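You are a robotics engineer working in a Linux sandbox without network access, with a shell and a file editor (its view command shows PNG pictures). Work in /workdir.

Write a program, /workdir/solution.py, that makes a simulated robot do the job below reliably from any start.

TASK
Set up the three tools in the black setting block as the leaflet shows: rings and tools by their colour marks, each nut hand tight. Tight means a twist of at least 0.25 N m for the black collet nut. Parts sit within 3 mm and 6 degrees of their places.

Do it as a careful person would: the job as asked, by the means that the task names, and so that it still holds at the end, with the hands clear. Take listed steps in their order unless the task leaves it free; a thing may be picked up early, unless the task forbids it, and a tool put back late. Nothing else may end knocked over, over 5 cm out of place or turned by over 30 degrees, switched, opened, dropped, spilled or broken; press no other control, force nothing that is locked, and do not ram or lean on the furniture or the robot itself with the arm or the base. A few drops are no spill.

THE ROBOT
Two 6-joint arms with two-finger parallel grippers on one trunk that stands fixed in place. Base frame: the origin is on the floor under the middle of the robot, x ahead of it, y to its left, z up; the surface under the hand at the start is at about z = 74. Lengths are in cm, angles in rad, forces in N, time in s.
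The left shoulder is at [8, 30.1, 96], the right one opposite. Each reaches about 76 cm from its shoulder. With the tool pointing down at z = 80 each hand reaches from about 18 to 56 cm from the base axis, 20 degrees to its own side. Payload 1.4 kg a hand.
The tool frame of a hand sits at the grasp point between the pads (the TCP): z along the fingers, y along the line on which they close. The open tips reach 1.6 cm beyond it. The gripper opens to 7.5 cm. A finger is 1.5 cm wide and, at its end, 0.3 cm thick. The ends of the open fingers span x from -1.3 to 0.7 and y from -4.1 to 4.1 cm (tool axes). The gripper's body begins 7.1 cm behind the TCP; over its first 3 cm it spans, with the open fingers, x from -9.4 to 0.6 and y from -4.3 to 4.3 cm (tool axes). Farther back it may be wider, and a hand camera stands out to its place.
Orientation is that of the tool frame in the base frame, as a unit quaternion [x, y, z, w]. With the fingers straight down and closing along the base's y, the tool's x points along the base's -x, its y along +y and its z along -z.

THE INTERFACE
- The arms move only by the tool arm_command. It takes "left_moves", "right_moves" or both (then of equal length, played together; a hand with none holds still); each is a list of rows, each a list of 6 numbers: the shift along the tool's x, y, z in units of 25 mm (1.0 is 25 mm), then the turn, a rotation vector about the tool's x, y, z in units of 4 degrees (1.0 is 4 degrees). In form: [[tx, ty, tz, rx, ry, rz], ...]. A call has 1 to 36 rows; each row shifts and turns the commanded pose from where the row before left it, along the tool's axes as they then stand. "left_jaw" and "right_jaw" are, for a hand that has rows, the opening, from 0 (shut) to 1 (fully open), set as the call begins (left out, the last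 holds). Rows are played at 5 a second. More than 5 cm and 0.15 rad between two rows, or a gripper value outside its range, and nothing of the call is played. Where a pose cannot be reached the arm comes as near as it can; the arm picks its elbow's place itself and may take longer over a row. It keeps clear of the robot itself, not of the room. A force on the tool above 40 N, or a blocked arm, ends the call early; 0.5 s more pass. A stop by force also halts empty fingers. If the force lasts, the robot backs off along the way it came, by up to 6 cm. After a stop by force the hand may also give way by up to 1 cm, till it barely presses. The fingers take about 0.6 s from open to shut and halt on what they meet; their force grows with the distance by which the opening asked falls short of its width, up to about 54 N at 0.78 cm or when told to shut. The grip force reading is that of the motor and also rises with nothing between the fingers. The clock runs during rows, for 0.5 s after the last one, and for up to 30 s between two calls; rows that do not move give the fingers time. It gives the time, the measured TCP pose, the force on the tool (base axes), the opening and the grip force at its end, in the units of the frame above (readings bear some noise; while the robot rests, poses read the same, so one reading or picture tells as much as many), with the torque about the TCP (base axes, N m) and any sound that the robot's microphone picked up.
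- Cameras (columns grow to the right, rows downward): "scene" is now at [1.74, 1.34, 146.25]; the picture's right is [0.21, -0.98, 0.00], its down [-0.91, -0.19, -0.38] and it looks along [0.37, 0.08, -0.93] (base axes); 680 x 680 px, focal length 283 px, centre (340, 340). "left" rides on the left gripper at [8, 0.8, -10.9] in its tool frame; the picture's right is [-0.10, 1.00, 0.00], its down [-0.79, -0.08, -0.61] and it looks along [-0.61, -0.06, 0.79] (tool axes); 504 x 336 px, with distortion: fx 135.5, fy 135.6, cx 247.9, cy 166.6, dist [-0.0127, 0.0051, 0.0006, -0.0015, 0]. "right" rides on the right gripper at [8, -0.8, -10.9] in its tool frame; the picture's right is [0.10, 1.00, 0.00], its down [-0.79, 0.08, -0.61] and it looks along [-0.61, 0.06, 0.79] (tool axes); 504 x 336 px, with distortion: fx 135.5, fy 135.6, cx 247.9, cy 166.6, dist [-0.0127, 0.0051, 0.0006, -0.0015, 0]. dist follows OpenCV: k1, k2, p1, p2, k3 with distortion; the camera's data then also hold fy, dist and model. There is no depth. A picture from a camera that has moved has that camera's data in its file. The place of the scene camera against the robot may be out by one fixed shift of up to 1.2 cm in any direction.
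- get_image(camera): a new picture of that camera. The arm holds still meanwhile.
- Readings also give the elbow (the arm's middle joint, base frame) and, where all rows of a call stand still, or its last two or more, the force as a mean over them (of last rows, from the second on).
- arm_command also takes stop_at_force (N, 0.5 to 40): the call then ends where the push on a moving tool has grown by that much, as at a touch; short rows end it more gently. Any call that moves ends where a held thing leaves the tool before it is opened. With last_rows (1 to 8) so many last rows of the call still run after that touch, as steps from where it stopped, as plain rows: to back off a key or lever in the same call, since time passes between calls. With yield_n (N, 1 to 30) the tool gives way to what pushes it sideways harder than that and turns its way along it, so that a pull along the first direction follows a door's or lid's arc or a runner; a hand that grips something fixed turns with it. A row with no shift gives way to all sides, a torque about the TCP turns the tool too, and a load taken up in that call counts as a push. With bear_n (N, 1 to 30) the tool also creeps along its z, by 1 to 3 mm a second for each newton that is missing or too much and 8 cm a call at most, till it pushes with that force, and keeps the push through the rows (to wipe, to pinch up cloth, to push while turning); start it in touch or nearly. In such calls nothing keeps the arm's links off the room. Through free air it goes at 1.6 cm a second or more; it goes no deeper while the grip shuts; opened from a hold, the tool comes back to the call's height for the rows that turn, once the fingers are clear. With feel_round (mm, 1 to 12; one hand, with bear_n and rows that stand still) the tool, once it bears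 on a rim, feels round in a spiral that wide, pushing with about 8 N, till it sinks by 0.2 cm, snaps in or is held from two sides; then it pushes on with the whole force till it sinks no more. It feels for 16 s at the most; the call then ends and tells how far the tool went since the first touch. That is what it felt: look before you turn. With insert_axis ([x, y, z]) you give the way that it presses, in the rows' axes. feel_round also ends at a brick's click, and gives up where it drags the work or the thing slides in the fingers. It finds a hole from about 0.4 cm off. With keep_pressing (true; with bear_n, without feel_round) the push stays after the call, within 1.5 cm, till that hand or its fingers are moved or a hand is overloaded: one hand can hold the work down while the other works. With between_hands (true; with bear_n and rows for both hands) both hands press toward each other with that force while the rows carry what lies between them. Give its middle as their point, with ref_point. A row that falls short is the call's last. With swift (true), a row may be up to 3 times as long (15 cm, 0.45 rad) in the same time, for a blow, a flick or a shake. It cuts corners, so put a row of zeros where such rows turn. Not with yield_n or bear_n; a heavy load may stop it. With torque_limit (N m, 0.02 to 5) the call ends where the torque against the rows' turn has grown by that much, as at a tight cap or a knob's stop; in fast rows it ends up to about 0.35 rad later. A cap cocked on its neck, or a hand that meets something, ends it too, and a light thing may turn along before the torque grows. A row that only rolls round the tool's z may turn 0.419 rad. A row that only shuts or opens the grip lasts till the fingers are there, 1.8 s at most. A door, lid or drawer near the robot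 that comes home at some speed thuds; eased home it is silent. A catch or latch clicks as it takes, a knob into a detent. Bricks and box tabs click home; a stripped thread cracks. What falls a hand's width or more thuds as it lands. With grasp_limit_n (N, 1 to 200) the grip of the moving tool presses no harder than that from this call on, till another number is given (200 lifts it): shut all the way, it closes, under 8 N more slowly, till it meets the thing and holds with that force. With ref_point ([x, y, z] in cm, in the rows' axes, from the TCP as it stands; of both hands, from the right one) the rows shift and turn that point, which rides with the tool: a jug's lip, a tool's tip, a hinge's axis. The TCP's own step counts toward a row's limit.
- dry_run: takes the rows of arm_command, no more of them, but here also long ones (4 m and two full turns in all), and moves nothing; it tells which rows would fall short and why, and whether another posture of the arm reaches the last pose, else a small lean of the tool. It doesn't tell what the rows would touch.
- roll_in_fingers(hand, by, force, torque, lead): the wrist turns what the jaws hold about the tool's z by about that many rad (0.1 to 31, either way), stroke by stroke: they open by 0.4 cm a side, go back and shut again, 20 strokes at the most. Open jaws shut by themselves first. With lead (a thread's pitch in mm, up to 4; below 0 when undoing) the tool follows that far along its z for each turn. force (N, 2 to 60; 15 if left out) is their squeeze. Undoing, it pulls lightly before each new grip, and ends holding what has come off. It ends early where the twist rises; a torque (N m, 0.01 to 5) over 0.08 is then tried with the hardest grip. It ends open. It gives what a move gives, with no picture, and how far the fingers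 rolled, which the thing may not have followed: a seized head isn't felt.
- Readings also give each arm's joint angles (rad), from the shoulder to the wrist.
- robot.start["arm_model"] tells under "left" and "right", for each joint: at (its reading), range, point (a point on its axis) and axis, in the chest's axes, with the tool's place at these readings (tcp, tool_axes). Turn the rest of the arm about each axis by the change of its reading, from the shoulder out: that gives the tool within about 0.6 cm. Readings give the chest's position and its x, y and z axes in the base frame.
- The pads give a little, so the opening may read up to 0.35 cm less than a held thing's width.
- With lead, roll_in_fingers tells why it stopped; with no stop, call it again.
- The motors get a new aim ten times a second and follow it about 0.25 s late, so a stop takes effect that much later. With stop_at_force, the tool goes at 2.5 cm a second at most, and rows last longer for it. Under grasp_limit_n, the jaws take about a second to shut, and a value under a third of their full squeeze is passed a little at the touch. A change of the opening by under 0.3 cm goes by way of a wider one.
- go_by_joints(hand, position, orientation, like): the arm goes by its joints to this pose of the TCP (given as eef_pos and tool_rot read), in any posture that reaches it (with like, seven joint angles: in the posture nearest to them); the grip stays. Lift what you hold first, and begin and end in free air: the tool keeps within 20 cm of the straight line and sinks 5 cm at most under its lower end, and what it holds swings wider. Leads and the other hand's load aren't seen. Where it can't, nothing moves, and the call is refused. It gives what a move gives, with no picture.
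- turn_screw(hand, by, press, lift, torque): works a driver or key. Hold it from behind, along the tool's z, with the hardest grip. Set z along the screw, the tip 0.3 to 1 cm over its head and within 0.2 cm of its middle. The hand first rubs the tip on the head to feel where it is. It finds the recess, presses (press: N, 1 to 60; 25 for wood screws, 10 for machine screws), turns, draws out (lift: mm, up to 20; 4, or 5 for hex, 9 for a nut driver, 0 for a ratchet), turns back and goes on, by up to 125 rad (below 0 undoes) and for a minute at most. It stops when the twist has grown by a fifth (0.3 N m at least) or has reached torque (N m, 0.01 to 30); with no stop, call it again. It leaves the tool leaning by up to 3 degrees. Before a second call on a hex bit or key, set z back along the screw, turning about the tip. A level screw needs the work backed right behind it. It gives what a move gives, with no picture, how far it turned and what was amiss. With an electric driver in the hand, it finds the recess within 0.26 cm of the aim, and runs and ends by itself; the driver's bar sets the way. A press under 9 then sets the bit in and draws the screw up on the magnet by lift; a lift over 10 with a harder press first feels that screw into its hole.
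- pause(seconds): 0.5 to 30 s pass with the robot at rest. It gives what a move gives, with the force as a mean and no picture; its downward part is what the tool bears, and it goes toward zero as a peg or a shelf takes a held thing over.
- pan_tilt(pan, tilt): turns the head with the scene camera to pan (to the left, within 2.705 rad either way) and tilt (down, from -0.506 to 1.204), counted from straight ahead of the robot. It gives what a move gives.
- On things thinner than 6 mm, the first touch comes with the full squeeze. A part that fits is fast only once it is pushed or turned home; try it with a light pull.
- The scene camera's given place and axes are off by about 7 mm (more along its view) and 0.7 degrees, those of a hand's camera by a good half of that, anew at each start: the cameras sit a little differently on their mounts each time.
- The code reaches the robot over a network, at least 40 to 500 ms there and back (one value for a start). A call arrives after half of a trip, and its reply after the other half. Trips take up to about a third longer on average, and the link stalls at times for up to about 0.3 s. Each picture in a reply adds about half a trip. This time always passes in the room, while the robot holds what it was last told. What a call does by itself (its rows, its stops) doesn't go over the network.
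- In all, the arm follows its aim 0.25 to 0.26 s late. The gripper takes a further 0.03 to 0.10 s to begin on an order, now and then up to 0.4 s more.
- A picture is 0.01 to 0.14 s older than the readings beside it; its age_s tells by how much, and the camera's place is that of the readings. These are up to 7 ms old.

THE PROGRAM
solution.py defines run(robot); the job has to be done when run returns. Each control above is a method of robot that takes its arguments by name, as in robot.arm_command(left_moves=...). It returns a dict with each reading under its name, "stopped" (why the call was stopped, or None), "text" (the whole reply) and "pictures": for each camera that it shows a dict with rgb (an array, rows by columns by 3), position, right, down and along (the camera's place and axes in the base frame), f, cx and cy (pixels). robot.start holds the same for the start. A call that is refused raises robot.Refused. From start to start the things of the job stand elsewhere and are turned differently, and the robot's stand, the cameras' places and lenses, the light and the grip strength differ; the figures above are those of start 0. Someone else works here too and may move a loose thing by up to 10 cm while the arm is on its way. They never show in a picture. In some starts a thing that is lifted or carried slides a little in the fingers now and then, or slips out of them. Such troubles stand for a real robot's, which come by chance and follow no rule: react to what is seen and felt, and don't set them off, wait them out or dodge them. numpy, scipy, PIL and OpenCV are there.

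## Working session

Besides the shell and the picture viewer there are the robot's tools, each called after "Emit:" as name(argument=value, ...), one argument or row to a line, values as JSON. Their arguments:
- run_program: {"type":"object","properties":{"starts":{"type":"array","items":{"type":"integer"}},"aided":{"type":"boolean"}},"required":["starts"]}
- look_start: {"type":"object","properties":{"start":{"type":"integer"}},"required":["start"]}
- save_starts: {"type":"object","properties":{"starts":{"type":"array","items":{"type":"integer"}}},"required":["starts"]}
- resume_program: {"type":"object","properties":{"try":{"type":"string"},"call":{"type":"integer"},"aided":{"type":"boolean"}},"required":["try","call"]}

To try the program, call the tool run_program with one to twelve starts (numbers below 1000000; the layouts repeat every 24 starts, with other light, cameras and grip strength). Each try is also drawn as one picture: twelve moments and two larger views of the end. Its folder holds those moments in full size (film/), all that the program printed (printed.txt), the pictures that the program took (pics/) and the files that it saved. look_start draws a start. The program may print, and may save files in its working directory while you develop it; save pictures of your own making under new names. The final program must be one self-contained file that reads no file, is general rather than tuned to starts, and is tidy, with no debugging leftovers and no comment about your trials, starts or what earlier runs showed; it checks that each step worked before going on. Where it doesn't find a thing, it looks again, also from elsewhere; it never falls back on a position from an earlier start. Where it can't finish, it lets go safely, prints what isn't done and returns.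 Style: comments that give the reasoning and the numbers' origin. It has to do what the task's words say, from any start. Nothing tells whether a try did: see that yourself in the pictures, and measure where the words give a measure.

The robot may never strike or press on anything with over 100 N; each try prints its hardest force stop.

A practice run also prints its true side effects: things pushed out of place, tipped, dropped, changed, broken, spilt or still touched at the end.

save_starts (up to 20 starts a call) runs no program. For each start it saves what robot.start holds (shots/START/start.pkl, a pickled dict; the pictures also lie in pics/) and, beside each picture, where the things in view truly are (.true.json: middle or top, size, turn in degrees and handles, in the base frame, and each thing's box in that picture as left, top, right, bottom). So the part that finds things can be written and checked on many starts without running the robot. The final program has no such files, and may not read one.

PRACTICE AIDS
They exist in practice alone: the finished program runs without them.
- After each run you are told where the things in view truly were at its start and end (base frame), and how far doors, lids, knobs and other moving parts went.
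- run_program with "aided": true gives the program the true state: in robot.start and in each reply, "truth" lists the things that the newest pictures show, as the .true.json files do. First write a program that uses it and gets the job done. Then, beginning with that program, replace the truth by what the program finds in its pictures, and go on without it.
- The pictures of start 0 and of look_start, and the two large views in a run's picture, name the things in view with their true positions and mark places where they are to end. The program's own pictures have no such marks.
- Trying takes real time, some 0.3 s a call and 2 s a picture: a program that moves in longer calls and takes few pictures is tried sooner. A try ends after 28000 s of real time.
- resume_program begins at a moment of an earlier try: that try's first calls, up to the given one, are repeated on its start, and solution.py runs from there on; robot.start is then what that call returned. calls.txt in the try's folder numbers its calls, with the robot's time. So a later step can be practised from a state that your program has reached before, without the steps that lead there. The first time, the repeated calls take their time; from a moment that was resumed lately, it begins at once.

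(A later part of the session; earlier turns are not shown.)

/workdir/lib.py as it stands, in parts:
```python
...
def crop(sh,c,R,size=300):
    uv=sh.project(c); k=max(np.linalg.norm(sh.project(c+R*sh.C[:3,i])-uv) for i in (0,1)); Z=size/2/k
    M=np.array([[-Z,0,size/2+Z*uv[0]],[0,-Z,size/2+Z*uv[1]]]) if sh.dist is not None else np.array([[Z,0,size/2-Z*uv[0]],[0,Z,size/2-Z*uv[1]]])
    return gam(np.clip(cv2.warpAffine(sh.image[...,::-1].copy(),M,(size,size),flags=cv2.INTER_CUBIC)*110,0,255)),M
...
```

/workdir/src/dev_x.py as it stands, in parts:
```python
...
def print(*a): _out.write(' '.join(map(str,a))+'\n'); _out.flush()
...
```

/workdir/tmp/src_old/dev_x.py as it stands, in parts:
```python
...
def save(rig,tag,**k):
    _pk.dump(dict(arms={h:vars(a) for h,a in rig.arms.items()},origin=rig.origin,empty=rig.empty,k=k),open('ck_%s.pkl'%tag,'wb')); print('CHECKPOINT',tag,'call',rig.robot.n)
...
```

Emit:
run_program(
  starts=[325,330,331,328,317,312],
)

```text
start 325: the program ran to its end; ended at 1420 s after 562 calls; force stops 0; side effects: none; picture: runs/052_start325/film.png
truly, at the start (base frame, cm): bare collet chuck middle [32.9, 39.0, 78.9], turned -43.0 degrees; red marker ring middle [33.2, 21.8, 74.7], turned -9.0 degrees; spring collet middle [39.6, -1.8, 75.7], turned -62.0 degrees; twist drill middle [53.0, -32.6, 80.2], turned 3.0 degrees; bare collet chuck middle [56.5, 16.5, 78.9], turned 171.0 degrees; yellow marker ring middle [41.5, 11.9, 74.7], turned 61.0 degrees; spring collet middle [40.7, 3.0, 75.7], turned 92.0 degrees; countersink middle [28.9, -28.6, 78.3], turned -171.0 degrees; bare collet chuck middle [50.0, 27.0, 78.9], turned -14.0 degrees; green marker ring middle [48.0, 36.2, 74.7], turned -97.0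 degrees; spring collet middle [33.0, -13.1, 75.7], turned 170.0 degrees; edge finder middle [52.7, -27.1, 80.1], turned 3.0 degrees; black collet nut middle [41.1, -10.0, 75.2], turned -134.0 degrees; black collet nut middle [27.0, -13.6, 75.2], turned 52.0 degrees; black collet nut middle [34.6, -29.5, 75.2], turned 68.0 degrees; aluminium gripper finger middle [33.9, 50.9, 77.1], turned -90.0 degrees
truly, at the end (base frame, cm): bare collet chuck middle [49.4, 13.9, 79.9], turned -90.0 degrees; red marker ring middle [49.4, 13.9, 81.5], turned -10.0 degrees; twist drill middle [49.4, 13.9, 88.1], turned 65.0 degrees; bare collet chuck middle [49.4, 3.9, 79.9], turned 89.0 degrees; yellow marker ring middle [49.4, 3.9, 81.5], turned 31.0 degrees; countersink middle [49.4, 4.0, 86.7], turned -111.0 degrees; bare collet chuck middle [49.4, -6.1, 79.9], turned -90.0 degrees; green marker ring middle [49.4, -6.2, 81.5], turned -149.0 degrees; edge finder middle [49.4, -6.1, 88.0], turned 43.0 degrees; black collet nut middle [49.4, 3.9, 85.1], turned -137.0 degrees; black collet nut middle [49.4, 13.9, 85.1], turned 81.0 degrees; black collet nut middle [49.4, -6.1, 85.1], turned -34.0 degrees; aluminium gripper finger middle [33.9, 57.9, 77.1], turned -90.0 degrees; blue gripper cover middle [44.9, 56.9, 75.6], turned -90.0 degrees; aluminium gripper finger middle [33.9, 50.9, 77.1], turned -90.0 degrees; toothed steel jaw middle [33.9, 69.0, 76.2], turned -90.0 degrees
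Looking again: stopped in row 6 (right hand): the held thing left the tool; the commanded pose is now the measured one
All three tools are set up.

start 330: the program ran to its end; ended at 1286 s after 546 calls; force stops 0; side effects: none; picture: runs/052_start330/film.png
truly, at the start (base frame, cm): bare collet chuck middle [63.7, 14.3, 78.9], turned -98.0 degrees; red marker ring middle [47.9, 26.1, 74.7], turned -137.0 degrees; spring collet middle [39.2, -23.5, 75.7], turned -44.0 degrees; twist drill middle [62.6, -31.1, 80.2], turned 3.0 degrees; bare collet chuck middle [54.4, 39.2, 78.9], turned 57.0 degrees; yellow marker ring middle [44.9, 11.1, 74.7], turned 129.0 degrees; spring collet middle [45.9, 2.6, 75.7], turned 160.0 degrees; countersink middle [38.4, -17.0, 78.3], turned -104.0 degrees; bare collet chuck middle [61.2, 24.9, 78.9], turned -143.0 degrees; green marker ring middle [39.6, 39.0, 74.7], turned -102.0 degrees; spring collet middle [33.5, -6.8, 75.7], turned 108.0 degrees; edge finder middle [62.4, -25.6, 80.1], turned 3.0 degrees; black collet nut middle [35.7, 0.0, 75.2], turned 155.0 degrees; black collet nut middle [42.5, -9.2, 75.2], turned 68.0 degrees; black collet nut middle [44.8, -37.6, 75.2], turned 113.0 degrees; square flange middle [42.9, -45.1, 74.8], turned -95.0 degrees
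truly, at the end (base frame, cm): bare collet chuck middle [54.4, -6.1, 79.9], turned -91.0 degrees; red marker ring middle [54.4, 13.9, 81.5], turned -152.0 degrees; twist drill middle [54.3, 13.9, 88.1], turned 43.0 degrees; bare collet chuck middle [54.4, 13.9, 79.9], turned 90.0 degrees; yellow marker ring middle [54.4, 3.9, 81.5], turned 118.0 degrees; countersink middle [54.4, 3.9, 86.7], turned -74.0 degrees; bare collet chuck middle [54.4, 3.9, 79.9], turned -90.0 degrees; green marker ring middle [54.4, -6.1, 81.5], turned -105.0 degrees; edge finder middle [54.3, -6.1, 88.0], turned 42.0 degrees; black collet nut middle [54.4, 13.9, 85.1], turned 165.0 degrees; black collet nut middle [54.4, -6.1, 85.1], turned 33.0 degrees; black collet nut middle [54.4, 3.9, 85.1], turned 172.0 degrees; aluminium gripper finger middle [38.9, 57.9, 77.1], turned -90.0 degrees; aluminium gripper finger middle [38.9, 50.9, 77.1], turned -90.0 degrees; toothed steel jaw middle [38.9, 69.0, 76.2], turned -90.0 degrees; brass bush middle [38.9, -54.1, 75.0], turned -90.0 degrees
All three tools are set up.

start 331: the program ran to its end; ended at 1221 s after 560 calls; force stops 0; side effects: none; picture: runs/052_start331/film.png
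truly, at the start (base frame, cm): bare collet chuck middle [61.8, -4.3, 78.9], turned -168.0 degrees; red marker ring middle [36.5, 31.8, 74.7], turned -31.0 degrees; spring collet middle [57.4, -31.0, 75.7], turned -107.0 degrees; twist drill middle [58.6, -24.7, 80.2], turned 3.0 degrees; bare collet chuck middle [51.5, 41.1, 78.9], turned 98.0 degrees; yellow marker ring middle [41.5, 19.5, 74.7], turned -162.0 degrees; spring collet middle [44.9, 9.6, 75.7], turned -103.0 degrees; countersink middle [75.8, -25.3, 78.3], turned 106.0 degrees; bare collet chuck middle [55.2, 30.6, 78.9], turned -134.0 degrees; green marker ring middle [34.5, 45.7, 74.7], turned 180.0 degrees; spring collet middle [43.3, 0.4, 75.7], turned -106.0 degrees; edge finder middle [58.3, -19.2, 80.1], turned 3.0 degrees; black collet nut middle [37.3, 11.0, 75.2], turned -125.0 degrees; black collet nut middle [36.4, -9.7, 75.2], turned 22.0 degrees; black collet nut middle [36.7, -2.4, 75.2], turned -85.0 degrees; brass bush middle [38.9, -49.1, 75.0], turned -90.0 degrees
truly, at the end (base frame, cm): bare collet chuck middle [54.4, -1.1, 79.9], turned -90.0 degrees; red marker ring middle [54.4, 19.0, 81.5], turned -2.0 degrees; twist drill middle [54.4, 18.9, 88.1], turned 53.0 degrees; bare collet chuck middle [54.4, 8.9, 79.9], turned 90.0 degrees; yellow marker ring middle [54.5, 8.9, 81.5], turned -160.0 degrees; countersink middle [54.5, 9.0, 86.7], turned 127.0 degrees; bare collet chuck middle [54.4, 18.9, 79.9], turned -91.0 degrees; green marker ring middle [54.4, -1.2, 81.5], turned 180.0 degrees; edge finder middle [54.5, -1.1, 88.0], turned 33.0 degrees; black collet nut middle [54.4, 8.9, 85.1], turned -133.0 degrees; black collet nut middle [54.4, 18.9, 85.1], turned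 40.0 degrees; black collet nut middle [54.4, -1.1, 85.1], turned -115.0 degrees; aluminium gripper finger middle [38.9, 62.9, 77.1], turned -90.0 degrees; aluminium gripper finger middle [38.9, 55.9, 77.1], turned -90.0 degrees; white box right front ear middle [38.8, -65.2, 74.1], turned to -0.0 degrees (shut 90.0, open 0.0); blue gripper cover middle [49.9, 61.9, 75.6], turned -90.0 degrees
truly, parts that move: white box right front ear turns from 90 (shut) to 0 (open) degrees: -0 at the start, -0 to -0 on the way, -0 at the end
Looking again: the collet chuck isn't where it was seen
All three tools are set up.

start 328: the program ran to its end; ended at 1328 s after 544 calls; force stops 0; side effects: none; picture: runs/052_start328/film.png
truly, at the start (base frame, cm): bare collet chuck middle [40.5, -13.1, 78.9], turned -87.0 degrees; red marker ring middle [38.1, 12.1, 74.7], turned -65.0 degrees; spring collet middle [44.8, 6.8, 75.7], turned -100.0 degrees; twist drill middle [60.7, -38.6, 80.2], turned -8.0 degrees; bare collet chuck middle [62.6, 33.6, 78.9], turned -78.0 degrees; yellow marker ring middle [42.0, -2.9, 74.7], turned 143.0 degrees; spring collet middle [40.8, -32.1, 75.7], turned 97.0 degrees; countersink middle [41.2, -44.9, 78.3], turned 124.0 degrees; bare collet chuck middle [61.5, 1.7, 78.9], turned -132.0 degrees; green marker ring middle [49.8, 20.1, 74.7], turned 74.0 degrees; spring collet middle [32.2, -33.1, 75.7], turned -116.0 degrees; edge finder middle [61.5, -33.1, 80.1], turned -8.0 degrees; black collet nut middle [40.8, -26.3, 75.2], turned -84.0 degrees; black collet nut middle [33.8, -26.9, 75.2], turned -42.0 degrees; black collet nut middle [33.4, -41.4, 75.2], turned -75.0 degrees; collet stand middle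 [50.9, -34.1, 74.8], turned -90.0 degrees
truly, at the end (base frame, cm): bare collet chuck middle [54.4, -16.1, 79.9], turned -91.0 degrees; red marker ring middle [54.4, 3.9, 81.5], turned -85.0 degrees; twist drill middle [54.3, 3.9, 88.1], turned 41.0 degrees; bare collet chuck middle [54.4, -6.1, 79.9], turned -91.0 degrees; yellow marker ring middle [54.4, -6.1, 81.5], turned 134.0 degrees; countersink middle [54.4, -6.1, 86.7], turned 173.0 degrees; bare collet chuck middle [54.4, 3.9, 79.9], turned -90.0 degrees; green marker ring middle [54.4, -16.0, 81.5], turned 50.0 degrees; edge finder middle [54.4, -16.1, 88.0], turned 23.0 degrees; black collet nut middle [54.4, -6.1, 85.1], turned -105.0 degrees; black collet nut middle [54.4, 3.9, 85.1], turned -31.0 degrees; black collet nut middle [54.4, -16.1, 85.1], turned 23.0 degrees; toothed steel jaw middle [38.9, 59.0, 76.2], turned -90.0 degrees; brass bush middle [38.9, -64.1, 75.0], turned -90.0 degrees; aluminium gripper finger middle [38.9, 47.9, 77.1], turned -90.0 degrees; toothed steel jaw middle [38.9, 70.0, 76.2], turned -90.0 degrees
All three tools are set up.

start 317: the program ran to its end; ended at 1303 s after 543 calls; force stops 0; side effects: none; picture: runs/052_start317/film.png
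truly, at the start (base frame, cm): bare collet chuck middle [55.5, 40.3, 78.9], turned 40.0 degrees; red marker ring middle [45.3, 24.9, 74.7], turned 39.0 degrees; spring collet middle [54.1, -28.9, 75.7], turned 60.0 degrees; twist drill middle [64.3, -27.2, 80.2], turned 0.0 degrees; bare collet chuck middle [35.7, 20.2, 78.9], turned -176.0 degrees; yellow marker ring middle [45.7, 7.2, 74.7], turned 37.0 degrees; spring collet middle [44.5, -16.1, 75.7], turned -130.0 degrees; countersink middle [61.0, 7.4, 78.3], turned 158.0 degrees; bare collet chuck middle [56.1, 27.5, 78.9], turned -115.0 degrees; green marker ring middle [41.5, 36.4, 74.7], turned 2.0 degrees; spring collet middle [43.7, -36.5, 75.7], turned -160.0 degrees; edge finder middle [64.3, -21.7, 80.1], turned 0.0 degrees; black collet nut middle [36.4, 2.8, 75.2], turned -102.0 degrees; black collet nut middle [44.9, -0.6, 75.2], turned -180.0 degrees; black collet nut middle [40.8, -25.9, 75.2], turned -125.0 degrees; square flange middle [42.9, -45.1, 74.8], turned -95.0 degrees
truly, at the end (base frame, cm): bare collet chuck middle [54.4, 13.9, 79.9], turned 90.0 degrees; red marker ring middle [54.4, 13.9, 81.5], turned -13.0 degrees; twist drill middle [54.3, 14.0, 88.1], turned 27.0 degrees; bare collet chuck middle [54.4, -6.1, 79.9], turned 89.0 degrees; yellow marker ring middle [54.4, 3.9, 81.5], turned 26.0 degrees; countersink middle [54.5, 3.8, 86.7], turned 148.0 degrees; bare collet chuck middle [54.4, 3.9, 79.9], turned -90.0 degrees; green marker ring middle [54.4, -6.1, 81.5], turned 0.0 degrees; edge finder middle [54.4, -6.1, 88.0], turned 19.0 degrees; black collet nut middle [54.4, 3.9, 85.1], turned -115.0 degrees; black collet nut middle [54.4, 13.9, 85.1], turned 178.0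 degrees; black collet nut middle [54.4, -6.1, 85.1], turned -98.0 degrees; aluminium gripper finger middle [38.9, 57.9, 77.1], turned -90.0 degrees; toothed steel jaw middle [38.9, 69.0, 76.2], turned -90.0 degrees; aluminium gripper finger middle [38.9, 50.9, 77.1], turned -90.0 degrees; brass bush middle [38.9, -54.1, 75.0], turned -90.0 degrees
All three tools are set up.

start 312: the program ran to its end; ended at 1249 s after 557 calls; force stops 0; side effects: none; picture: runs/052_start312/film.png
truly, at the start (base frame, cm): bare collet chuck middle [42.0, 32.3, 78.9], turned -50.0 degrees; red marker ring middle [31.3, 35.5, 74.7], turned -123.0 degrees; spring collet middle [36.8, -23.3, 75.7], turned 47.0 degrees; twist drill middle [55.4, -18.7, 80.2], turned 14.0 degrees; bare collet chuck middle [51.8, 51.2, 78.9], turned 7.0 degrees; yellow marker ring middle [31.7, 27.6, 74.7], turned 179.0 degrees; spring collet middle [38.1, 13.9, 75.7], turned -164.0 degrees; countersink middle [35.5, 21.4, 78.3], turned 43.0 degrees; bare collet chuck middle [40.9, 57.2, 78.9], turned -52.0 degrees; green marker ring middle [50.8, 38.6, 74.7], turned 73.0 degrees; spring collet middle [67.2, -23.4, 75.7], turned -154.0 degrees; edge finder middle [54.1, -13.4, 80.1], turned 14.0 degrees; black collet nut middle [33.1, 5.4, 75.2], turned -90.0 degrees; black collet nut middle [28.8, -1.7, 75.2], turned -47.0 degrees; black collet nut middle [37.1, -8.1, 75.2], turned 96.0 degrees; collet stand middle [45.9, -9.1, 74.8], turned -90.0 degrees
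truly, at the end (base frame, cm): bare collet chuck middle [49.4, 18.9, 79.9], turned -90.0 degrees; red marker ring middle [49.4, 28.9, 81.5], turned -162.0 degrees; twist drill middle [49.5, 28.9, 88.1], turned 74.0 degrees; bare collet chuck middle [49.4, 8.9, 79.9], turned -90.0 degrees; yellow marker ring middle [49.4, 18.9, 81.5], turned 39.0 degrees; countersink middle [49.3, 18.9, 86.7], turned 12.0 degrees; bare collet chuck middle [49.4, 28.9, 79.9], turned -90.0 degrees; green marker ring middle [49.4, 8.9, 81.5], turned 123.0 degrees; edge finder middle [49.4, 8.8, 88.0], turned 32.0 degrees; black collet nut middle [49.4, 8.9, 85.1], turned -99.0 degrees; black collet nut middle [49.4, 18.9, 85.1], turned -26.0 degrees; black collet nut middle [49.4, 28.9, 85.1], turned 126.0 degrees; aluminium gripper finger middle [33.9, 65.9, 77.1], turned -90.0 degrees; aluminium gripper finger middle [33.9, 72.9, 77.1], turned -90.0 degrees; white box right side middle [33.8, -65.9, 74.1], turned to 0.0 degrees (shut 90.0, open 0.0); white box middle [44.9, -65.9, 74.1], turned 180.0 degrees
truly, parts that move: white box inner wall turns from 90 (shut) to 0 (open) degrees: 0 at the start, 0 to 0 on the way, 0 at the end; white box wall top turns from 90 (shut) to 0 (open) degrees: -0 at the start, -0 to -0 on the way, -0 at the end; white box right front ear turns from 90 (shut) to 0 (open) degrees: -0 at the start, -0 to -0 on the way, -0 at the end; white box left front ear turns from 90 (shut) to 0 (open) degrees: -0 at the start, -0 to -0 on the way, -0 at the end; white box right side turns from 90 (shut) to 0 (open) degrees: 0 at the start, 0 to 0 on the way, 0 at the end
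All three tools are set up.
```

Emit:
run_program(
  starts=[1009,1010,1011,1012,1014,1015],
)

```text
start 1009: the program ran to its end; ended at 1236 s after 495 calls; force stops 0; side effects: none; picture: runs/053_start1009/film.png
truly, at the start (base frame, cm): bare collet chuck middle [31.2, 24.5, 78.9], turned -33.0 degrees; red marker ring middle [32.7, 39.5, 74.7], turned 14.0 degrees; spring collet middle [37.2, 4.7, 75.7], turned -105.0 degrees; twist drill middle [53.0, -17.2, 80.2], turned -7.0 degrees; bare collet chuck middle [67.1, 46.1, 78.9], turned -127.0 degrees; yellow marker ring middle [41.4, 27.0, 74.7], turned 166.0 degrees; spring collet middle [38.0, 16.4, 75.7], turned -100.0 degrees; countersink middle [61.7, -14.0, 78.3], turned -157.0 degrees; bare collet chuck middle [51.0, 47.1, 78.9], turned -48.0 degrees; green marker ring middle [41.0, 54.1, 74.7], turned 175.0 degrees; spring collet middle [29.4, 14.6, 75.7], turned 29.0 degrees; edge finder middle [53.6, -11.8, 80.1], turned -7.0 degrees; black collet nut middle [31.4, 6.3, 75.2], turned 15.0 degrees; black collet nut middle [36.7, -8.7, 75.2], turned 21.0 degrees; black collet nut middle [39.4, -20.1, 75.2], turned 65.0 degrees; collet stand middle [45.9, -9.1, 74.8], turned -90.0 degrees
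truly, at the end (base frame, cm): bare collet chuck middle [49.4, 8.9, 79.9], turned -91.0 degrees; red marker ring middle [49.3, 28.9, 81.5], turned -8.0 degrees; twist drill middle [49.3, 28.9, 88.1], turned 54.0 degrees; bare collet chuck middle [49.4, 28.9, 79.9], turned -90.0 degrees; yellow marker ring middle [49.4, 18.9, 81.5], turned 135.0 degrees; countersink middle [49.4, 18.9, 86.7], turned -134.0 degrees; bare collet chuck middle [49.4, 18.9, 79.9], turned -90.0 degrees; green marker ring middle [49.4, 8.9, 81.5], turned 114.0 degrees; edge finder middle [49.4, 8.9, 88.0], turned 43.0 degrees; black collet nut middle [49.4, 18.9, 85.1], turned 26.0 degrees; black collet nut middle [49.4, 8.9, 85.1], turned 22.0 degrees; black collet nut middle [49.4, 28.9, 85.1], turned 104.0 degrees; aluminium gripper finger middle [33.9, 65.9, 77.1], turned -90.0 degrees; aluminium gripper finger middle [33.9, 72.9, 77.1], turned -90.0 degrees; blue gripper cover middle [44.9, 71.9, 75.6], turned -90.0 degrees; white box right side middle [33.8, -65.9, 74.1], turned to 0.0 degrees (shut 90.0, open 0.0)
truly, parts that move: white box inner wall turns from 90 (shut) to 0 (open) degrees: 0 at the start, 0 to 0 on the way, 0 at the end; white box wall top turns from 90 (shut) to 0 (open) degrees: -0 at the start, -0 to -0 on the way, -0 at the end; white box right front ear turns from 90 (shut) to 0 (open) degrees: -0 at the start, -0 to -0 on the way, -0 at the end; white box right side turns from 90 (shut) to 0 (open) degrees: 0 at the start, 0 to 0 on the way, 0 at the end
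All three tools are set up.

start 1010: the program ran to its end; ended at 1200 s after 519 calls; force stops 0; side effects: none; picture: runs/053_start1010/film.png
truly, at the start (base frame, cm): bare collet chuck middle [57.0, -1.7, 78.9], turned -174.0 degrees; red marker ring middle [39.6, 13.4, 74.7], turned -121.0 degrees; spring collet middle [60.8, -50.3, 75.7], turned -31.0 degrees; twist drill middle [55.4, -41.3, 80.2], turned 15.0 degrees; bare collet chuck middle [45.1, 25.2, 78.9], turned 163.0 degrees; yellow marker ring middle [34.1, 2.0, 74.7], turned -64.0 degrees; spring collet middle [37.5, -51.7, 75.7], turned 14.0 degrees; countersink middle [30.9, -14.4, 78.3], turned -118.0 degrees; bare collet chuck middle [66.6, 27.4, 78.9], turned 4.0 degrees; green marker ring middle [31.1, 22.1, 74.7], turned -1.0 degrees; spring collet middle [36.2, -45.5, 75.7], turned 128.0 degrees; edge finder middle [54.0, -36.0, 80.1], turned 15.0 degrees; black collet nut middle [41.4, -8.9, 75.2], turned 176.0 degrees; black collet nut middle [30.3, -33.6, 75.2], turned -176.0 degrees; black collet nut middle [37.9, -38.1, 75.2], turned -95.0 degrees; collet stand middle [45.9, -39.1, 74.8], turned -90.0 degrees
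truly, at the end (base frame, cm): bare collet chuck middle [49.4, -21.1, 79.9], turned 89.0 degrees; red marker ring middle [49.3, -1.1, 81.5], turned -141.0 degrees; twist drill middle [49.4, -1.1, 88.1], turned 55.0 degrees; bare collet chuck middle [49.4, -1.1, 79.9], turned 90.0 degrees; yellow marker ring middle [49.4, -11.1, 81.5], turned -85.0 degrees; countersink middle [49.4, -11.1, 86.7], turned -79.0 degrees; bare collet chuck middle [49.4, -11.1, 79.9], turned -91.0 degrees; green marker ring middle [49.3, -21.1, 81.5], turned -53.0 degrees; edge finder middle [49.4, -21.1, 88.0], turned 55.0 degrees; black collet nut middle [49.4, -1.1, 85.1], turned 147.0 degrees; black collet nut middle [49.4, -21.1, 85.1], turned -87.0 degrees; black collet nut middle [49.4, -11.1, 85.1], turned -77.0 degrees; toothed steel jaw middle [33.9, 54.0, 76.2], turned -90.0 degrees; toothed steel jaw middle [33.9, 65.0, 76.2], turned -90.0 degrees; square flange middle [37.9, -60.1, 74.8], turned -95.0 degrees; brass bush middle [33.9, -69.1, 75.0], turned -90.0 degrees
All three tools are set up.

start 1011: the program ran to its end; ended at 1427 s after 563 calls; force stops 0; side effects: none; picture: runs/053_start1011/film.png
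truly, at the start (base frame, cm): bare collet chuck middle [46.1, 25.1, 78.9], turned -158.0 degrees; red marker ring middle [49.3, 15.4, 74.7], turned -140.0 degrees; spring collet middle [40.9, -35.3, 75.7], turned 145.0 degrees; twist drill middle [63.4, -40.4, 80.2], turned 8.0 degrees; bare collet chuck middle [57.6, 27.6, 78.9], turned -137.0 degrees; yellow marker ring middle [39.8, 3.1, 74.7], turned 66.0 degrees; spring collet middle [56.2, -34.0, 75.7], turned -93.0 degrees; countersink middle [49.1, -49.5, 78.3], turned 107.0 degrees; bare collet chuck middle [43.7, -13.4, 78.9], turned 166.0 degrees; green marker ring middle [35.8, 22.3, 74.7], turned 131.0 degrees; spring collet middle [62.8, -22.1, 75.7], turned 143.0 degrees; edge finder middle [62.6, -35.0, 80.1], turned 8.0 degrees; black collet nut middle [35.3, -8.6, 75.2], turned 53.0 degrees; black collet nut middle [34.0, -19.7, 75.2], turned 19.0 degrees; black collet nut middle [41.2, -25.7, 75.2], turned -120.0 degrees; collet stand middle [50.9, -34.1, 74.8], turned -90.0 degrees
truly, at the end (base frame, cm): bare collet chuck middle [54.4, -6.1, 79.9], turned 90.0 degrees; red marker ring middle [54.4, 4.0, 81.5], turned -149.0 degrees; twist drill middle [54.4, 3.9, 88.1], turned 48.0 degrees; bare collet chuck middle [54.4, 3.9, 79.9], turned -90.0 degrees; yellow marker ring middle [54.4, -6.1, 81.5], turned 48.0 degrees; countersink middle [54.4, -6.2, 86.7], turned 157.0 degrees; bare collet chuck middle [54.4, -16.1, 79.9], turned 90.0 degrees; green marker ring middle [54.4, -16.1, 81.5], turned 80.0 degrees; edge finder middle [54.4, -16.1, 88.0], turned 27.0 degrees; black collet nut middle [54.4, -6.1, 85.1], turned 35.0 degrees; black collet nut middle [54.4, 3.9, 85.1], turned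 28.0 degrees; black collet nut middle [54.4, -16.1, 85.1], turned -130.0 degrees; brass bush middle [38.9, -64.1, 75.0], turned -90.0 degrees; toothed steel jaw middle [38.9, 59.0, 76.2], turned -90.0 degrees; spacer middle [47.9, -64.1, 74.8], turned -90.0 degrees; aluminium gripper finger middle [38.9, 47.9, 77.1], turned -90.0 degrees
Looking again: the collet chuck isn't where it was seen
All three tools are set up.

start 1012: the program ran to its end; ended at 1307 s after 512 calls; force stops 0; side effects: none; picture: runs/053_start1012/film.png
truly, at the start (base frame, cm): bare collet chuck middle [41.2, 22.7, 78.9], turned 8.0 degrees; red marker ring middle [32.3, 19.1, 74.7], turned -178.0 degrees; spring collet middle [42.2, -32.3, 75.7], turned 82.0 degrees; twist drill middle [53.0, -21.2, 80.2], turned -1.0 degrees; bare collet chuck middle [56.5, 18.1, 78.9], turned -157.0 degrees; yellow marker ring middle [41.6, 6.0, 74.7], turned 172.0 degrees; spring collet middle [61.2, -26.9, 75.7], turned 133.0 degrees; countersink middle [67.0, -20.8, 78.3], turned -164.0 degrees; bare collet chuck middle [47.8, 31.4, 78.9], turned -147.0 degrees; green marker ring middle [33.7, 32.1, 74.7], turned 54.0 degrees; spring collet middle [32.6, -5.4, 75.7], turned 74.0 degrees; edge finder middle [53.1, -15.7, 80.1], turned -1.0 degrees; black collet nut middle [39.0, -4.1, 75.2], turned -116.0 degrees; black collet nut middle [38.4, -11.7, 75.2], turned -42.0 degrees; black collet nut middle [36.2, -20.1, 75.2], turned 165.0 degrees; brass bush middle [33.9, -49.1, 75.0], turned -90.0 degrees
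truly, at the end (base frame, cm): bare collet chuck middle [49.4, -1.1, 79.9], turned -91.0 degrees; red marker ring middle [49.4, 18.9, 81.5], turned -163.0 degrees; twist drill middle [49.4, 18.9, 88.1], turned 37.0 degrees; bare collet chuck middle [49.4, 18.9, 79.9], turned -90.0 degrees; yellow marker ring middle [49.4, 8.8, 81.5], turned 142.0 degrees; countersink middle [49.4, 8.8, 86.7], turned -144.0 degrees; bare collet chuck middle [49.4, 8.9, 79.9], turned -90.0 degrees; green marker ring middle [49.3, -1.0, 81.5], turned 105.0 degrees; edge finder middle [49.4, -1.0, 88.0], turned 38.0 degrees; black collet nut middle [49.4, 18.9, 85.1], turned -104.0 degrees; black collet nut middle [49.4, 8.9, 85.1], turned -41.0 degrees; black collet nut middle [49.4, -1.1, 85.1], turned 164.0 degrees; aluminium gripper finger middle [33.9, 62.9, 77.1], turned -90.0 degrees; aluminium gripper finger middle [33.9, 55.9, 77.1], turned -90.0 degrees; blue gripper cover middle [44.9, 61.9, 75.6], turned -90.0 degrees; white box right front ear middle [33.8, -65.2, 74.1], turned to -0.0 degrees (shut 90.0, open 0.0)
truly, parts that move: white box right front ear turns from 90 (shut) to 0 (open) degrees: -0 at the start, -0 to -0 on the way, -0 at the end
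All three tools are set up.

start 1014: the program ran to its end; ended at 1319 s after 539 calls; force stops 0; side effects: none; picture: runs/053_start1014/film.png
truly, at the start (base frame, cm): bare collet chuck middle [35.7, 23.3, 78.9], turned 113.0 degrees; red marker ring middle [38.4, 34.0, 74.7], turned 17.0 degrees; spring collet middle [40.3, 11.8, 75.7], turned 161.0 degrees; twist drill middle [62.5, -16.6, 80.2], turned -3.0 degrees; bare collet chuck middle [64.7, 51.0, 78.9], turned 75.0 degrees; yellow marker ring middle [46.1, 22.6, 74.7], turned -20.0 degrees; spring collet middle [30.8, -16.7, 75.7], turned -33.0 degrees; countersink middle [35.8, -22.1, 78.3], turned 152.0 degrees; bare collet chuck middle [52.2, 33.5, 78.9], turned 105.0 degrees; green marker ring middle [40.8, 45.0, 74.7], turned -12.0 degrees; spring collet middle [33.4, 3.7, 75.7], turned -25.0 degrees; edge finder middle [62.8, -11.1, 80.1], turned -3.0 degrees; black collet nut middle [41.0, -1.3, 75.2], turned 42.0 degrees; black collet nut middle [41.8, -11.5, 75.2], turned 175.0 degrees; black collet nut middle [43.1, -24.1, 75.2], turned 61.0 degrees; brass bush middle [38.9, -44.1, 75.0], turned -90.0 degrees
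truly, at the end (base frame, cm): bare collet chuck middle [54.4, 13.9, 79.9], turned 89.0 degrees; red marker ring middle [54.4, 23.9, 81.5], turned 36.0 degrees; twist drill middle [54.4, 23.9, 88.1], turned 47.0 degrees; bare collet chuck middle [54.4, 23.9, 79.9], turned 90.0 degrees; yellow marker ring middle [54.4, 14.0, 81.5], turned -42.0 degrees; countersink middle [54.4, 13.9, 86.7], turned -168.0 degrees; bare collet chuck middle [54.4, 3.9, 79.9], turned 90.0 degrees; green marker ring middle [54.4, 3.9, 81.5], turned -62.0 degrees; edge finder middle [54.4, 3.9, 88.0], turned 17.0 degrees; black collet nut middle [54.4, 13.9, 85.1], turned 41.0 degrees; black collet nut middle [54.4, 23.9, 85.1], turned -165.0 degrees; black collet nut middle [54.4, 3.9, 85.1], turned 12.0 degrees; aluminium gripper finger middle [38.9, 60.9, 77.1], turned -90.0 degrees; aluminium gripper finger middle [38.9, 67.9, 77.1], turned -90.0 degrees; white box right front ear middle [38.8, -60.2, 74.1], turned to -0.0 degrees (shut 90.0, open 0.0); blue gripper cover middle [49.9, 66.9, 75.6], turned -90.0 degrees
truly, parts that move: white box right front ear turns from 90 (shut) to 0 (open) degrees: -0 at the start, -0 to -0 on the way, -0 at the end
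All three tools are set up.

start 1015: the program ran to its end; ended at 2459 s after 1113 calls; force stops 0; side effects: none; picture: runs/053_start1015/film.png
truly, at the start (base frame, cm): bare collet chuck middle [56.2, 30.4, 78.9], turned -19.0 degrees; red marker ring middle [40.2, 25.2, 74.7], turned 62.0 degrees; spring collet middle [47.4, 5.6, 75.7], turned 158.0 degrees; twist drill middle [66.8, -32.5, 80.2], turned -22.0 degrees; bare collet chuck middle [69.8, 31.2, 78.9], turned 155.0 degrees; yellow marker ring middle [51.8, 17.7, 74.7], turned -19.0 degrees; spring collet middle [56.3, -38.9, 75.7], turned -148.0 degrees; countersink middle [48.1, -29.2, 78.3], turned -152.0 degrees; bare collet chuck middle [74.6, 42.4, 78.9], turned 179.0 degrees; green marker ring middle [43.5, 41.4, 74.7], turned -60.0 degrees; spring collet middle [47.7, -7.3, 75.7], turned 178.0 degrees; edge finder middle [68.8, -27.4, 80.1], turned -22.0 degrees; black collet nut middle [40.1, 7.6, 75.2], turned -170.0 degrees; black collet nut middle [41.7, -6.2, 75.2], turned -160.0 degrees; black collet nut middle [44.9, -22.5, 75.2], turned 49.0 degrees; brass bush middle [43.9, -54.1, 75.0], turned -90.0 degrees
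truly, at the end (base frame, cm): bare collet chuck middle [59.4, 3.9, 79.9], turned -90.0 degrees; red marker ring middle [59.4, 14.0, 81.5], turned 101.0 degrees; twist drill middle [66.8, -32.5, 80.2], turned -22.0 degrees; bare collet chuck middle [59.4, 13.9, 79.9], turned 90.0 degrees; yellow marker ring middle [59.4, 4.0, 81.5], turned -37.0 degrees; countersink middle [48.1, -29.2, 78.3], turned -152.0 degrees; bare collet chuck middle [59.4, -6.1, 79.9], turned 90.0 degrees; green marker ring middle [59.4, -6.1, 81.5], turned -61.0 degrees; spring collet middle [59.4, 14.0, 84.1], turned -163.0 degrees; edge finder middle [68.8, -27.4, 80.1], turned -22.0 degrees; black collet nut middle [59.4, 13.9, 85.1], turned -171.0 degrees; black collet nut middle [59.4, 3.9, 85.1], turned -157.0 degrees; black collet nut middle [59.4, -6.0, 85.2], turned 29.0 degrees; aluminium gripper finger middle [43.9, 57.9, 77.1], turned -90.0 degrees; aluminium gripper finger middle [43.9, 50.9, 77.1], turned -90.0 degrees; toothed steel jaw middle [43.9, 69.0, 76.2], turned -90.0 degrees
truly, parts that move: white box right front ear turns from 90 (shut) to 0 (open) degrees: -0 at the start, -0 to -0 on the way, -0 at the end
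Looking again: the green nut doesn't get tight
Looking again: the green nut doesn't get tight
Looking again: the green nut doesn't get tight
Looking again: the green nut doesn't get tight
Looking again: the green nut doesn't get tight
Looking again: the green nut doesn't get tight
Looking again: the green nut doesn't get tight
Looking again: the green nut doesn't get tight
Looking again: the green nut doesn't get tight
Looking again: the green nut doesn't get tight
Looking again: the green nut doesn't get tight
Looking again: the green nut doesn't get tight
Looking again: the green nut doesn't get tight
Looking again: the green nut doesn't get tight
Looking again: the green nut doesn't get tight
Looking again: the green nut doesn't get tight
Looking again: the green nut doesn't get tight
Looking again: the green nut doesn't get tight
Looking again: the green nut doesn't get tight
Looking again: the green nut doesn't get tight
Looking again: the green nut doesn't get tight
Looking again: the green nut doesn't get tight
Not done: the tool of the red place, the tool of the yellow place, the tool of the green place, tightening the green nut
```

```bash
cd /workdir; R=runs/053_start1015; awk '{printf "%s:%s:%s ", $1, $2, substr($4,1,3)}' $R/calls.txt | tr ' ' '\n' | awk -F: '$1>=335 && $1<=480' | tr '\n' ' '; echo; ls $R/pics | grep png | awk -F_ '$1+0>=330 && $1+0<=560' | tr '\n' ' '
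```

```text
335:788.0:arm 336:788.3:get 337:790.6:arm 338:792.4:arm 339:795.5:arm 340:800.4:arm 341:802.2:arm 342:807.2:arm 343:812.0:arm 344:814.1:arm 345:820.3:arm 346:825.0:arm 347:826.8:arm 348:832.8:arm 349:837.6:arm 350:839.5:arm 351:845.3:arm 352:850.1:arm 353:852.1:arm 354:857.9:arm 355:862.6:arm 356:864.5:arm 357:869.4:arm 358:874.2:arm 359:876.2:arm 360:882.0:arm 361:886.8:arm 362:888.8:arm 363:893.9:arm 364:898.6:arm 365:900.4:arm 366:906.6:arm 367:911.4:arm 368:913.4:arm 369:919.1:arm 370:923.9:arm 371:925.7:arm 372:930.7:arm 373:935.5:arm 374:937.3:arm 375:943.1:arm 376:947.9:arm 377:949.8:arm 378:954.7:arm 379:956.1:arm 380:959.0:arm 381:961.2:arm 382:963.1:arm 383:964.3:arm 384:965.5:arm 385:966.7:arm 386:967.9:arm 387:969.1:arm 388:970.3:arm 389:971.4:arm 390:972.7:arm 391:973.8:arm 392:975.0:arm 393:976.6:arm 394:979.1:arm 395:981.2:arm 396:982.1:go_ 397:983.2:go_ 398:989.9:arm 399:995.5:arm 400:997.8:arm 401:998.0:get 402:1000.0:arm 403:1003.0:arm 404:1005.0:arm 405:1010.2:arm 406:1012.4:arm 407:1012.7:get 408:1014.8:arm 409:1017.0:arm 410:1019.3:arm 411:1021.5:arm 412:1023.7:arm 413:1025.3:arm 414:1026.7:arm 415:1028.1:arm 416:1029.5:arm 417:1031.1:arm 418:1032.9:arm 419:1033.2:get 420:1037.0:arm 421:1037.5:get 422:1039.9:arm 423:1041.6:arm 424:1044.8:arm 425:1049.8:arm 426:1051.6:arm 427:1056.1:arm 428:1061.1:arm 429:1062.9:arm 430:1067.4:arm 431:1072.4:arm 432:1074.2:arm 433:1078.6:arm 434:1083.6:arm 435:1085.6:arm 436:1090.0:arm 437:1095.2:arm 438:1097.1:arm 439:1101.6:arm 440:1106.6:arm 441:1108.6:arm 442:1113.0:arm 443:1118.0:arm 444:1120.0:arm 445:1124.8:arm 446:1129.8:arm 447:1131.8:arm 448:1136.2:arm 449:1141.2:arm 450:1143.2:arm 451:1147.7:arm 452:1152.7:arm 453:1154.6:arm 454:1159.1:arm 455:1164.0:arm 456:1166.1:arm 457:1170.5:arm 458:1175.5:arm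 459:1177.5:arm 460:1181.9:arm 461:1186.9:arm 462:1188.7:arm 463:1193.2:arm 464:1198.1:arm 465:1200.1:arm 466:1204.5:arm 467:1209.5:arm 468:1211.3:arm 469:1215.8:arm 470:1220.8:arm 471:1222.6:arm 472:1227.1:arm 473:1232.1:arm 474:1233.8:arm 475:1238.2:arm 476:1243.2:arm 477:1245.1:arm 478:1250.0:arm 479:1255.0:arm 480:1256.7:arm 
366_left.png 373_left.png 382_left.png 384_left.png 454_right.png 460_right.png 472_right.png 474_right.png 
```

```bash
cd /workdir && R=runs/053_start1015; awk '{printf "%s:%s:%s ", $1, $2, substr($4,1,3)}' $R/calls.txt | tr ' ' '\n' | awk -F: '$1>=480 && $1<=600' | tr '\n' ' '; echo; ls $R/pics | grep png | tr '\n' ' ' | cut -c1-2600 | tail -c 1200; grep -c get_image $R/calls.txt;  grep get_image $R/calls.txt | awk '$1>330 && $1<600 {printf "%s ",$1}'
```

```text
480:1256.7:arm 481:1261.2:arm 482:1266.1:arm 483:1267.9:arm 484:1272.9:arm 485:1277.9:arm 486:1279.7:arm 487:1284.5:arm 488:1289.5:arm 489:1291.3:arm 490:1295.7:arm 491:1300.7:arm 492:1302.5:arm 493:1306.8:arm 494:1311.9:arm 495:1313.8:arm 496:1319.1:arm 497:1324.1:arm 498:1326.1:arm 499:1327.1:go_ 500:1328.1:go_ 501:1329.5:arm 502:1330.8:arm 503:1332.6:arm 504:1339.4:arm 505:1339.7:get 506:1346.2:arm 507:1346.5:get 508:1347.0:get 509:1350.3:arm 510:1350.6:get 511:1351.1:get 512:1354.5:arm 513:1354.8:get 514:1355.3:get 515:1358.2:arm 516:1358.5:get 517:1359.0:get 518:1362.1:arm 519:1362.4:get 520:1363.1:get 521:1366.5:arm 522:1366.7:get 523:1367.4:get 524:1372.7:arm 525:1376.7:arm 526:1377.0:get 527:1379.4:arm 528:1381.5:arm 529:1382.5:go_ 530:1383.4:go_ 531:1384.9:arm 532:1386.7:arm 533:1392.9:arm 534:1393.2:get 535:1399.2:arm 536:1399.5:get 537:1400.0:get 538:1403.3:arm 539:1403.6:get 540:1404.1:get 541:1407.5:arm 542:1407.8:get 543:1408.3:get 544:1411.3:arm 545:1411.6:get 546:1412.0:get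 547:1415.5:arm 548:1415.7:get 549:1416.2:get 550:1419.6:arm 551:1419.9:get 552:1420.3:get 553:1425.0:arm 554:1429.3:arm 555:1429.6:get 556:1432.0:arm 557:1434.0:arm 558:1435.0:go_ 559:1436.0:go_ 560:1437.3:arm 561:1439.2:arm 562:1445.5:arm 563:1445.7:get 564:1451.8:arm 565:1452.1:get 566:1452.6:get 567:1456.0:arm 568:1456.2:get 569:1456.7:get 570:1460.0:arm 571:1460.3:get 572:1460.8:get 573:1463.8:arm 574:1464.0:get 575:1464.5:get 576:1467.9:arm 577:1468.1:get 578:1468.6:get 579:1471.8:arm 580:1472.1:get 581:1472.6:get 582:1477.6:arm 583:1482.0:arm 584:1482.2:get 585:1484.6:arm 586:1486.6:arm 587:1487.6:go_ 588:1488.6:go_ 589:1490.0:arm 590:1491.8:arm 591:1498.0:arm 592:1498.3:get 593:1504.8:arm 594:1505.1:get 595:1505.6:get 596:1508.9:arm 597:1509.3:get 598:1509.8:get 599:1513.2:arm 600:1513.5:get 
ight.png 1148_left.png 1149_right.png 1151_left.png 1152_right.png 1154_left.png 1155_right.png 1157_left.png 1158_right.png 1160_left.png 1161_right.png 1164_right.png 123_right.png 132_right.png 146_right.png 151_left.png 158_left.png 170_left.png 173_left.png 180_left.png 194_left.png 198_left.png 204_left.png 216_left.png 220_left.png 226_left.png 237_left.png 240_left.png 247_left.png 255_left.png 260_right.png 266_right.png 277_right.png 282_left.png 290_left.png 302_left.png 304_left.png 366_left.png 373_left.png 382_left.png 384_left.png 454_right.png 460_right.png 472_right.png 474_right.png 563_scene.png 565_left.png 566_right.png 568_left.png 569_right.png 571_left.png 572_right.png 574_left.png 575_right.png 577_left.png 578_right.png 580_left.png 581_right.png 584_right.png 592_scene.png 594_left.png 595_right.png 597_left.png 598_right.png 600_left.png 601_right.png 603_left.png 604_right.png 606_left.png 607_right.png 609_left.png 610_right.png 613_right.png 621_scene.png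 623_left.png 624_right.png 626_left.png 627_right.png 629_left.png 630_right.png 632_left.png 633_right.png 635_left.png 636_right.png 638_left.png 639_right.png 642_right.png 650_scene.png 652_lef
351
334 336 401 407 419 421 505 507 508 510 511 513 514 516 517 519 520 522 523 526 534 536 537 539 540 542 543 545 546 548 549 551 552 555 563 565 566 568 569 571 572 574 575 577 578 580 581 584 592 594 595 597 598 
```

```bash
cd /workdir && cat > solution.py <<'E'
def run(robot):
    print("\n".join(l for l in robot.start["text"].split("\n") if not l.startswith(("left_", "chest", "head"))))
    r = robot.get_image(camera="right")
    print([(t["centre"], t.get("yaw"), t.get("tilt")) for t in (r.get("truth") or []) if "nut" in t["name"] or "spring" in t["name"]])
E
python3 -c "
from PIL import Image
L=['460_right','472_right','474_right','584_right']
W=Image.new('RGB',(4*400,400))
for k,p in enumerate(L): W.paste(Image.open('runs/053_start1015/pics/%s.png'%p).convert('RGB').crop((150,0,350,200)).resize((400,400),Image.LANCZOS),(400*k,0))
W.save('/tmp/m.png')"
```

```text
(no output)
```

Emit:
resume_program(
  try="053_start1015",
  call=442,
  aided=true,
)

```text
start 1015: the program ran to its end; ended at 1113 s after 1 calls; force stops 0; side effects: ts nut2 is still touched; picture: runs/054_start1015/film.png
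truly, at the start (base frame, cm): bare collet chuck middle [56.2, 30.4, 78.9], turned -19.0 degrees; red marker ring middle [40.2, 25.2, 74.7], turned 62.0 degrees; spring collet middle [47.4, 5.6, 75.7], turned 158.0 degrees; twist drill middle [66.8, -32.5, 80.2], turned -22.0 degrees; bare collet chuck middle [69.8, 31.2, 78.9], turned 155.0 degrees; yellow marker ring middle [51.8, 17.7, 74.7], turned -19.0 degrees; spring collet middle [56.3, -38.9, 75.7], turned -148.0 degrees; countersink middle [48.1, -29.2, 78.3], turned -152.0 degrees; bare collet chuck middle [74.6, 42.4, 78.9], turned 179.0 degrees; green marker ring middle [43.5, 41.4, 74.7], turned -60.0 degrees; spring collet middle [47.7, -7.3, 75.7], turned 178.0 degrees; edge finder middle [68.8, -27.4, 80.1], turned -22.0 degrees; black collet nut middle [40.1, 7.6, 75.2], turned -170.0 degrees; black collet nut middle [41.7, -6.2, 75.2], turned -160.0 degrees; black collet nut middle [44.9, -22.5, 75.2], turned 49.0 degrees; brass bush middle [43.9, -54.1, 75.0], turned -90.0 degrees
truly, at the end (base frame, cm): bare collet chuck middle [59.4, 3.9, 79.9], turned -90.0 degrees; red marker ring middle [59.4, 14.0, 81.5], turned 101.0 degrees; spring collet middle [59.4, 4.0, 84.1], turned 163.0 degrees; twist drill middle [66.8, -32.5, 80.2], turned -22.0 degrees; bare collet chuck middle [59.4, 13.9, 79.9], turned 90.0 degrees; yellow marker ring middle [59.4, 4.0, 81.5], turned -37.0 degrees; spring collet middle [59.4, -6.1, 84.1], turned 171.0 degrees; countersink middle [48.1, -29.2, 78.3], turned -152.0 degrees; bare collet chuck middle [59.4, -6.1, 79.9], turned 91.0 degrees; green marker ring middle [59.4, -6.1, 81.5], turned -61.0 degrees; spring collet middle [59.4, 14.0, 84.1], turned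 -163.0 degrees; edge finder middle [68.8, -27.4, 80.1], turned -22.0 degrees; black collet nut middle [59.4, 13.9, 85.1], turned -171.0 degrees; black collet nut middle [59.4, 3.9, 85.1], turned -157.0 degrees; black collet nut middle [59.3, -6.0, 85.2], turned 22.0 degrees; collet stand middle [55.9, -24.1, 74.8], turned -90.0 degrees
time: 1113.0
right_eef_pos: [58.99, -5.23, 86.81]
right_tool_rot: [0.334, 0.812, -0.135, 0.46]
right_wrist_force: [-3.2, -3.6, 0.7]
right_ft_torque: [-0.01, 0.01, 0.04]
right_opening: 4.05
right_grip_force: 39.4
right_joint angles: [0.628, 1.129, 0.0, 0.721, 0.899, 2.517, 1.204]
right_elbow: [26.9, -14.8, 107.3]
right joints allow a turn about the tool's z of: [0.698, -0.349]
[([59.4, 4.0, 84.1], 163.0, 0), ([59.4, -6.1, 84.1], 171.0, 0), ([59.4, 14.0, 84.1], -163.0, 0), ([59.4, 13.9, 85.1], -171.0, 0), ([59.4, 3.9, 85.1], -157.0, 0), ([59.3, -6.0, 85.2], 22.0, 0)]
```

Emit:
resume_program(
  try="053_start1015",
  call=445,
  aided=true,
)

```text
start 1015: the program ran to its end; ended at 1125 s after 1 calls; force stops 0; side effects: ts nut2 is still touched; picture: runs/055_start1015/film.png
truly, at the start (base frame, cm): bare collet chuck middle [56.2, 30.4, 78.9], turned -19.0 degrees; red marker ring middle [40.2, 25.2, 74.7], turned 62.0 degrees; spring collet middle [47.4, 5.6, 75.7], turned 158.0 degrees; twist drill middle [66.8, -32.5, 80.2], turned -22.0 degrees; bare collet chuck middle [69.8, 31.2, 78.9], turned 155.0 degrees; yellow marker ring middle [51.8, 17.7, 74.7], turned -19.0 degrees; spring collet middle [56.3, -38.9, 75.7], turned -148.0 degrees; countersink middle [48.1, -29.2, 78.3], turned -152.0 degrees; bare collet chuck middle [74.6, 42.4, 78.9], turned 179.0 degrees; green marker ring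 middle [43.5, 41.4, 74.7], turned -60.0 degrees; spring collet middle [47.7, -7.3, 75.7], turned 178.0 degrees; edge finder middle [68.8, -27.4, 80.1], turned -22.0 degrees; black collet nut middle [40.1, 7.6, 75.2], turned -170.0 degrees; black collet nut middle [41.7, -6.2, 75.2], turned -160.0 degrees; black collet nut middle [44.9, -22.5, 75.2], turned 49.0 degrees; brass bush middle [43.9, -54.1, 75.0], turned -90.0 degrees
truly, at the end (base frame, cm): bare collet chuck middle [59.4, 3.9, 79.9], turned -90.0 degrees; red marker ring middle [59.4, 14.0, 81.5], turned 101.0 degrees; twist drill middle [66.8, -32.5, 80.2], turned -22.0 degrees; bare collet chuck middle [59.4, 13.9, 79.9], turned 90.0 degrees; yellow marker ring middle [59.4, 4.0, 81.5], turned -37.0 degrees; countersink middle [48.1, -29.2, 78.3], turned -152.0 degrees; bare collet chuck middle [59.4, -6.1, 79.9], turned 91.0 degrees; green marker ring middle [59.4, -6.1, 81.5], turned -61.0 degrees; edge finder middle [68.8, -27.4, 80.1], turned -22.0 degrees; black collet nut middle [59.4, 13.9, 85.1], turned -171.0 degrees; black collet nut middle [59.4, 3.9, 85.1], turned -157.0 degrees; black collet nut middle [59.4, -6.0, 85.1], turned -98.0 degrees; collet stand middle [55.9, -24.1, 74.8], turned -90.0 degrees; tool setting leaflet middle [82.4, 4.9, 87.3], turned -90.0 degrees; tool stand middle [68.8, -27.4, 75.5], turned -112.0 degrees; aluminium gripper finger middle [43.9, 57.9, 77.1], turned -90.0 degrees
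time: 1124.8
right_eef_pos: [58.86, -5.07, 86.6]
right_tool_rot: [0.329, 0.814, -0.133, 0.459]
right_wrist_force: [-5.1, -5.4, 0.7]
right_ft_torque: [0.08, 0.04, 0.05]
right_opening: 4.04
right_grip_force: 39.4
right_joint angles: [0.63, 1.122, 0.0, 0.744, 0.88, 2.513, 1.196]
right_elbow: [26.8, -14.8, 107.5]
right joints allow a turn about the tool's z of: [0.698, -0.349]
[([59.4, 13.9, 85.1], -171.0, 0), ([59.4, 3.9, 85.1], -157.0, 0), ([59.4, -6.0, 85.1], -98.0, 0)]
```

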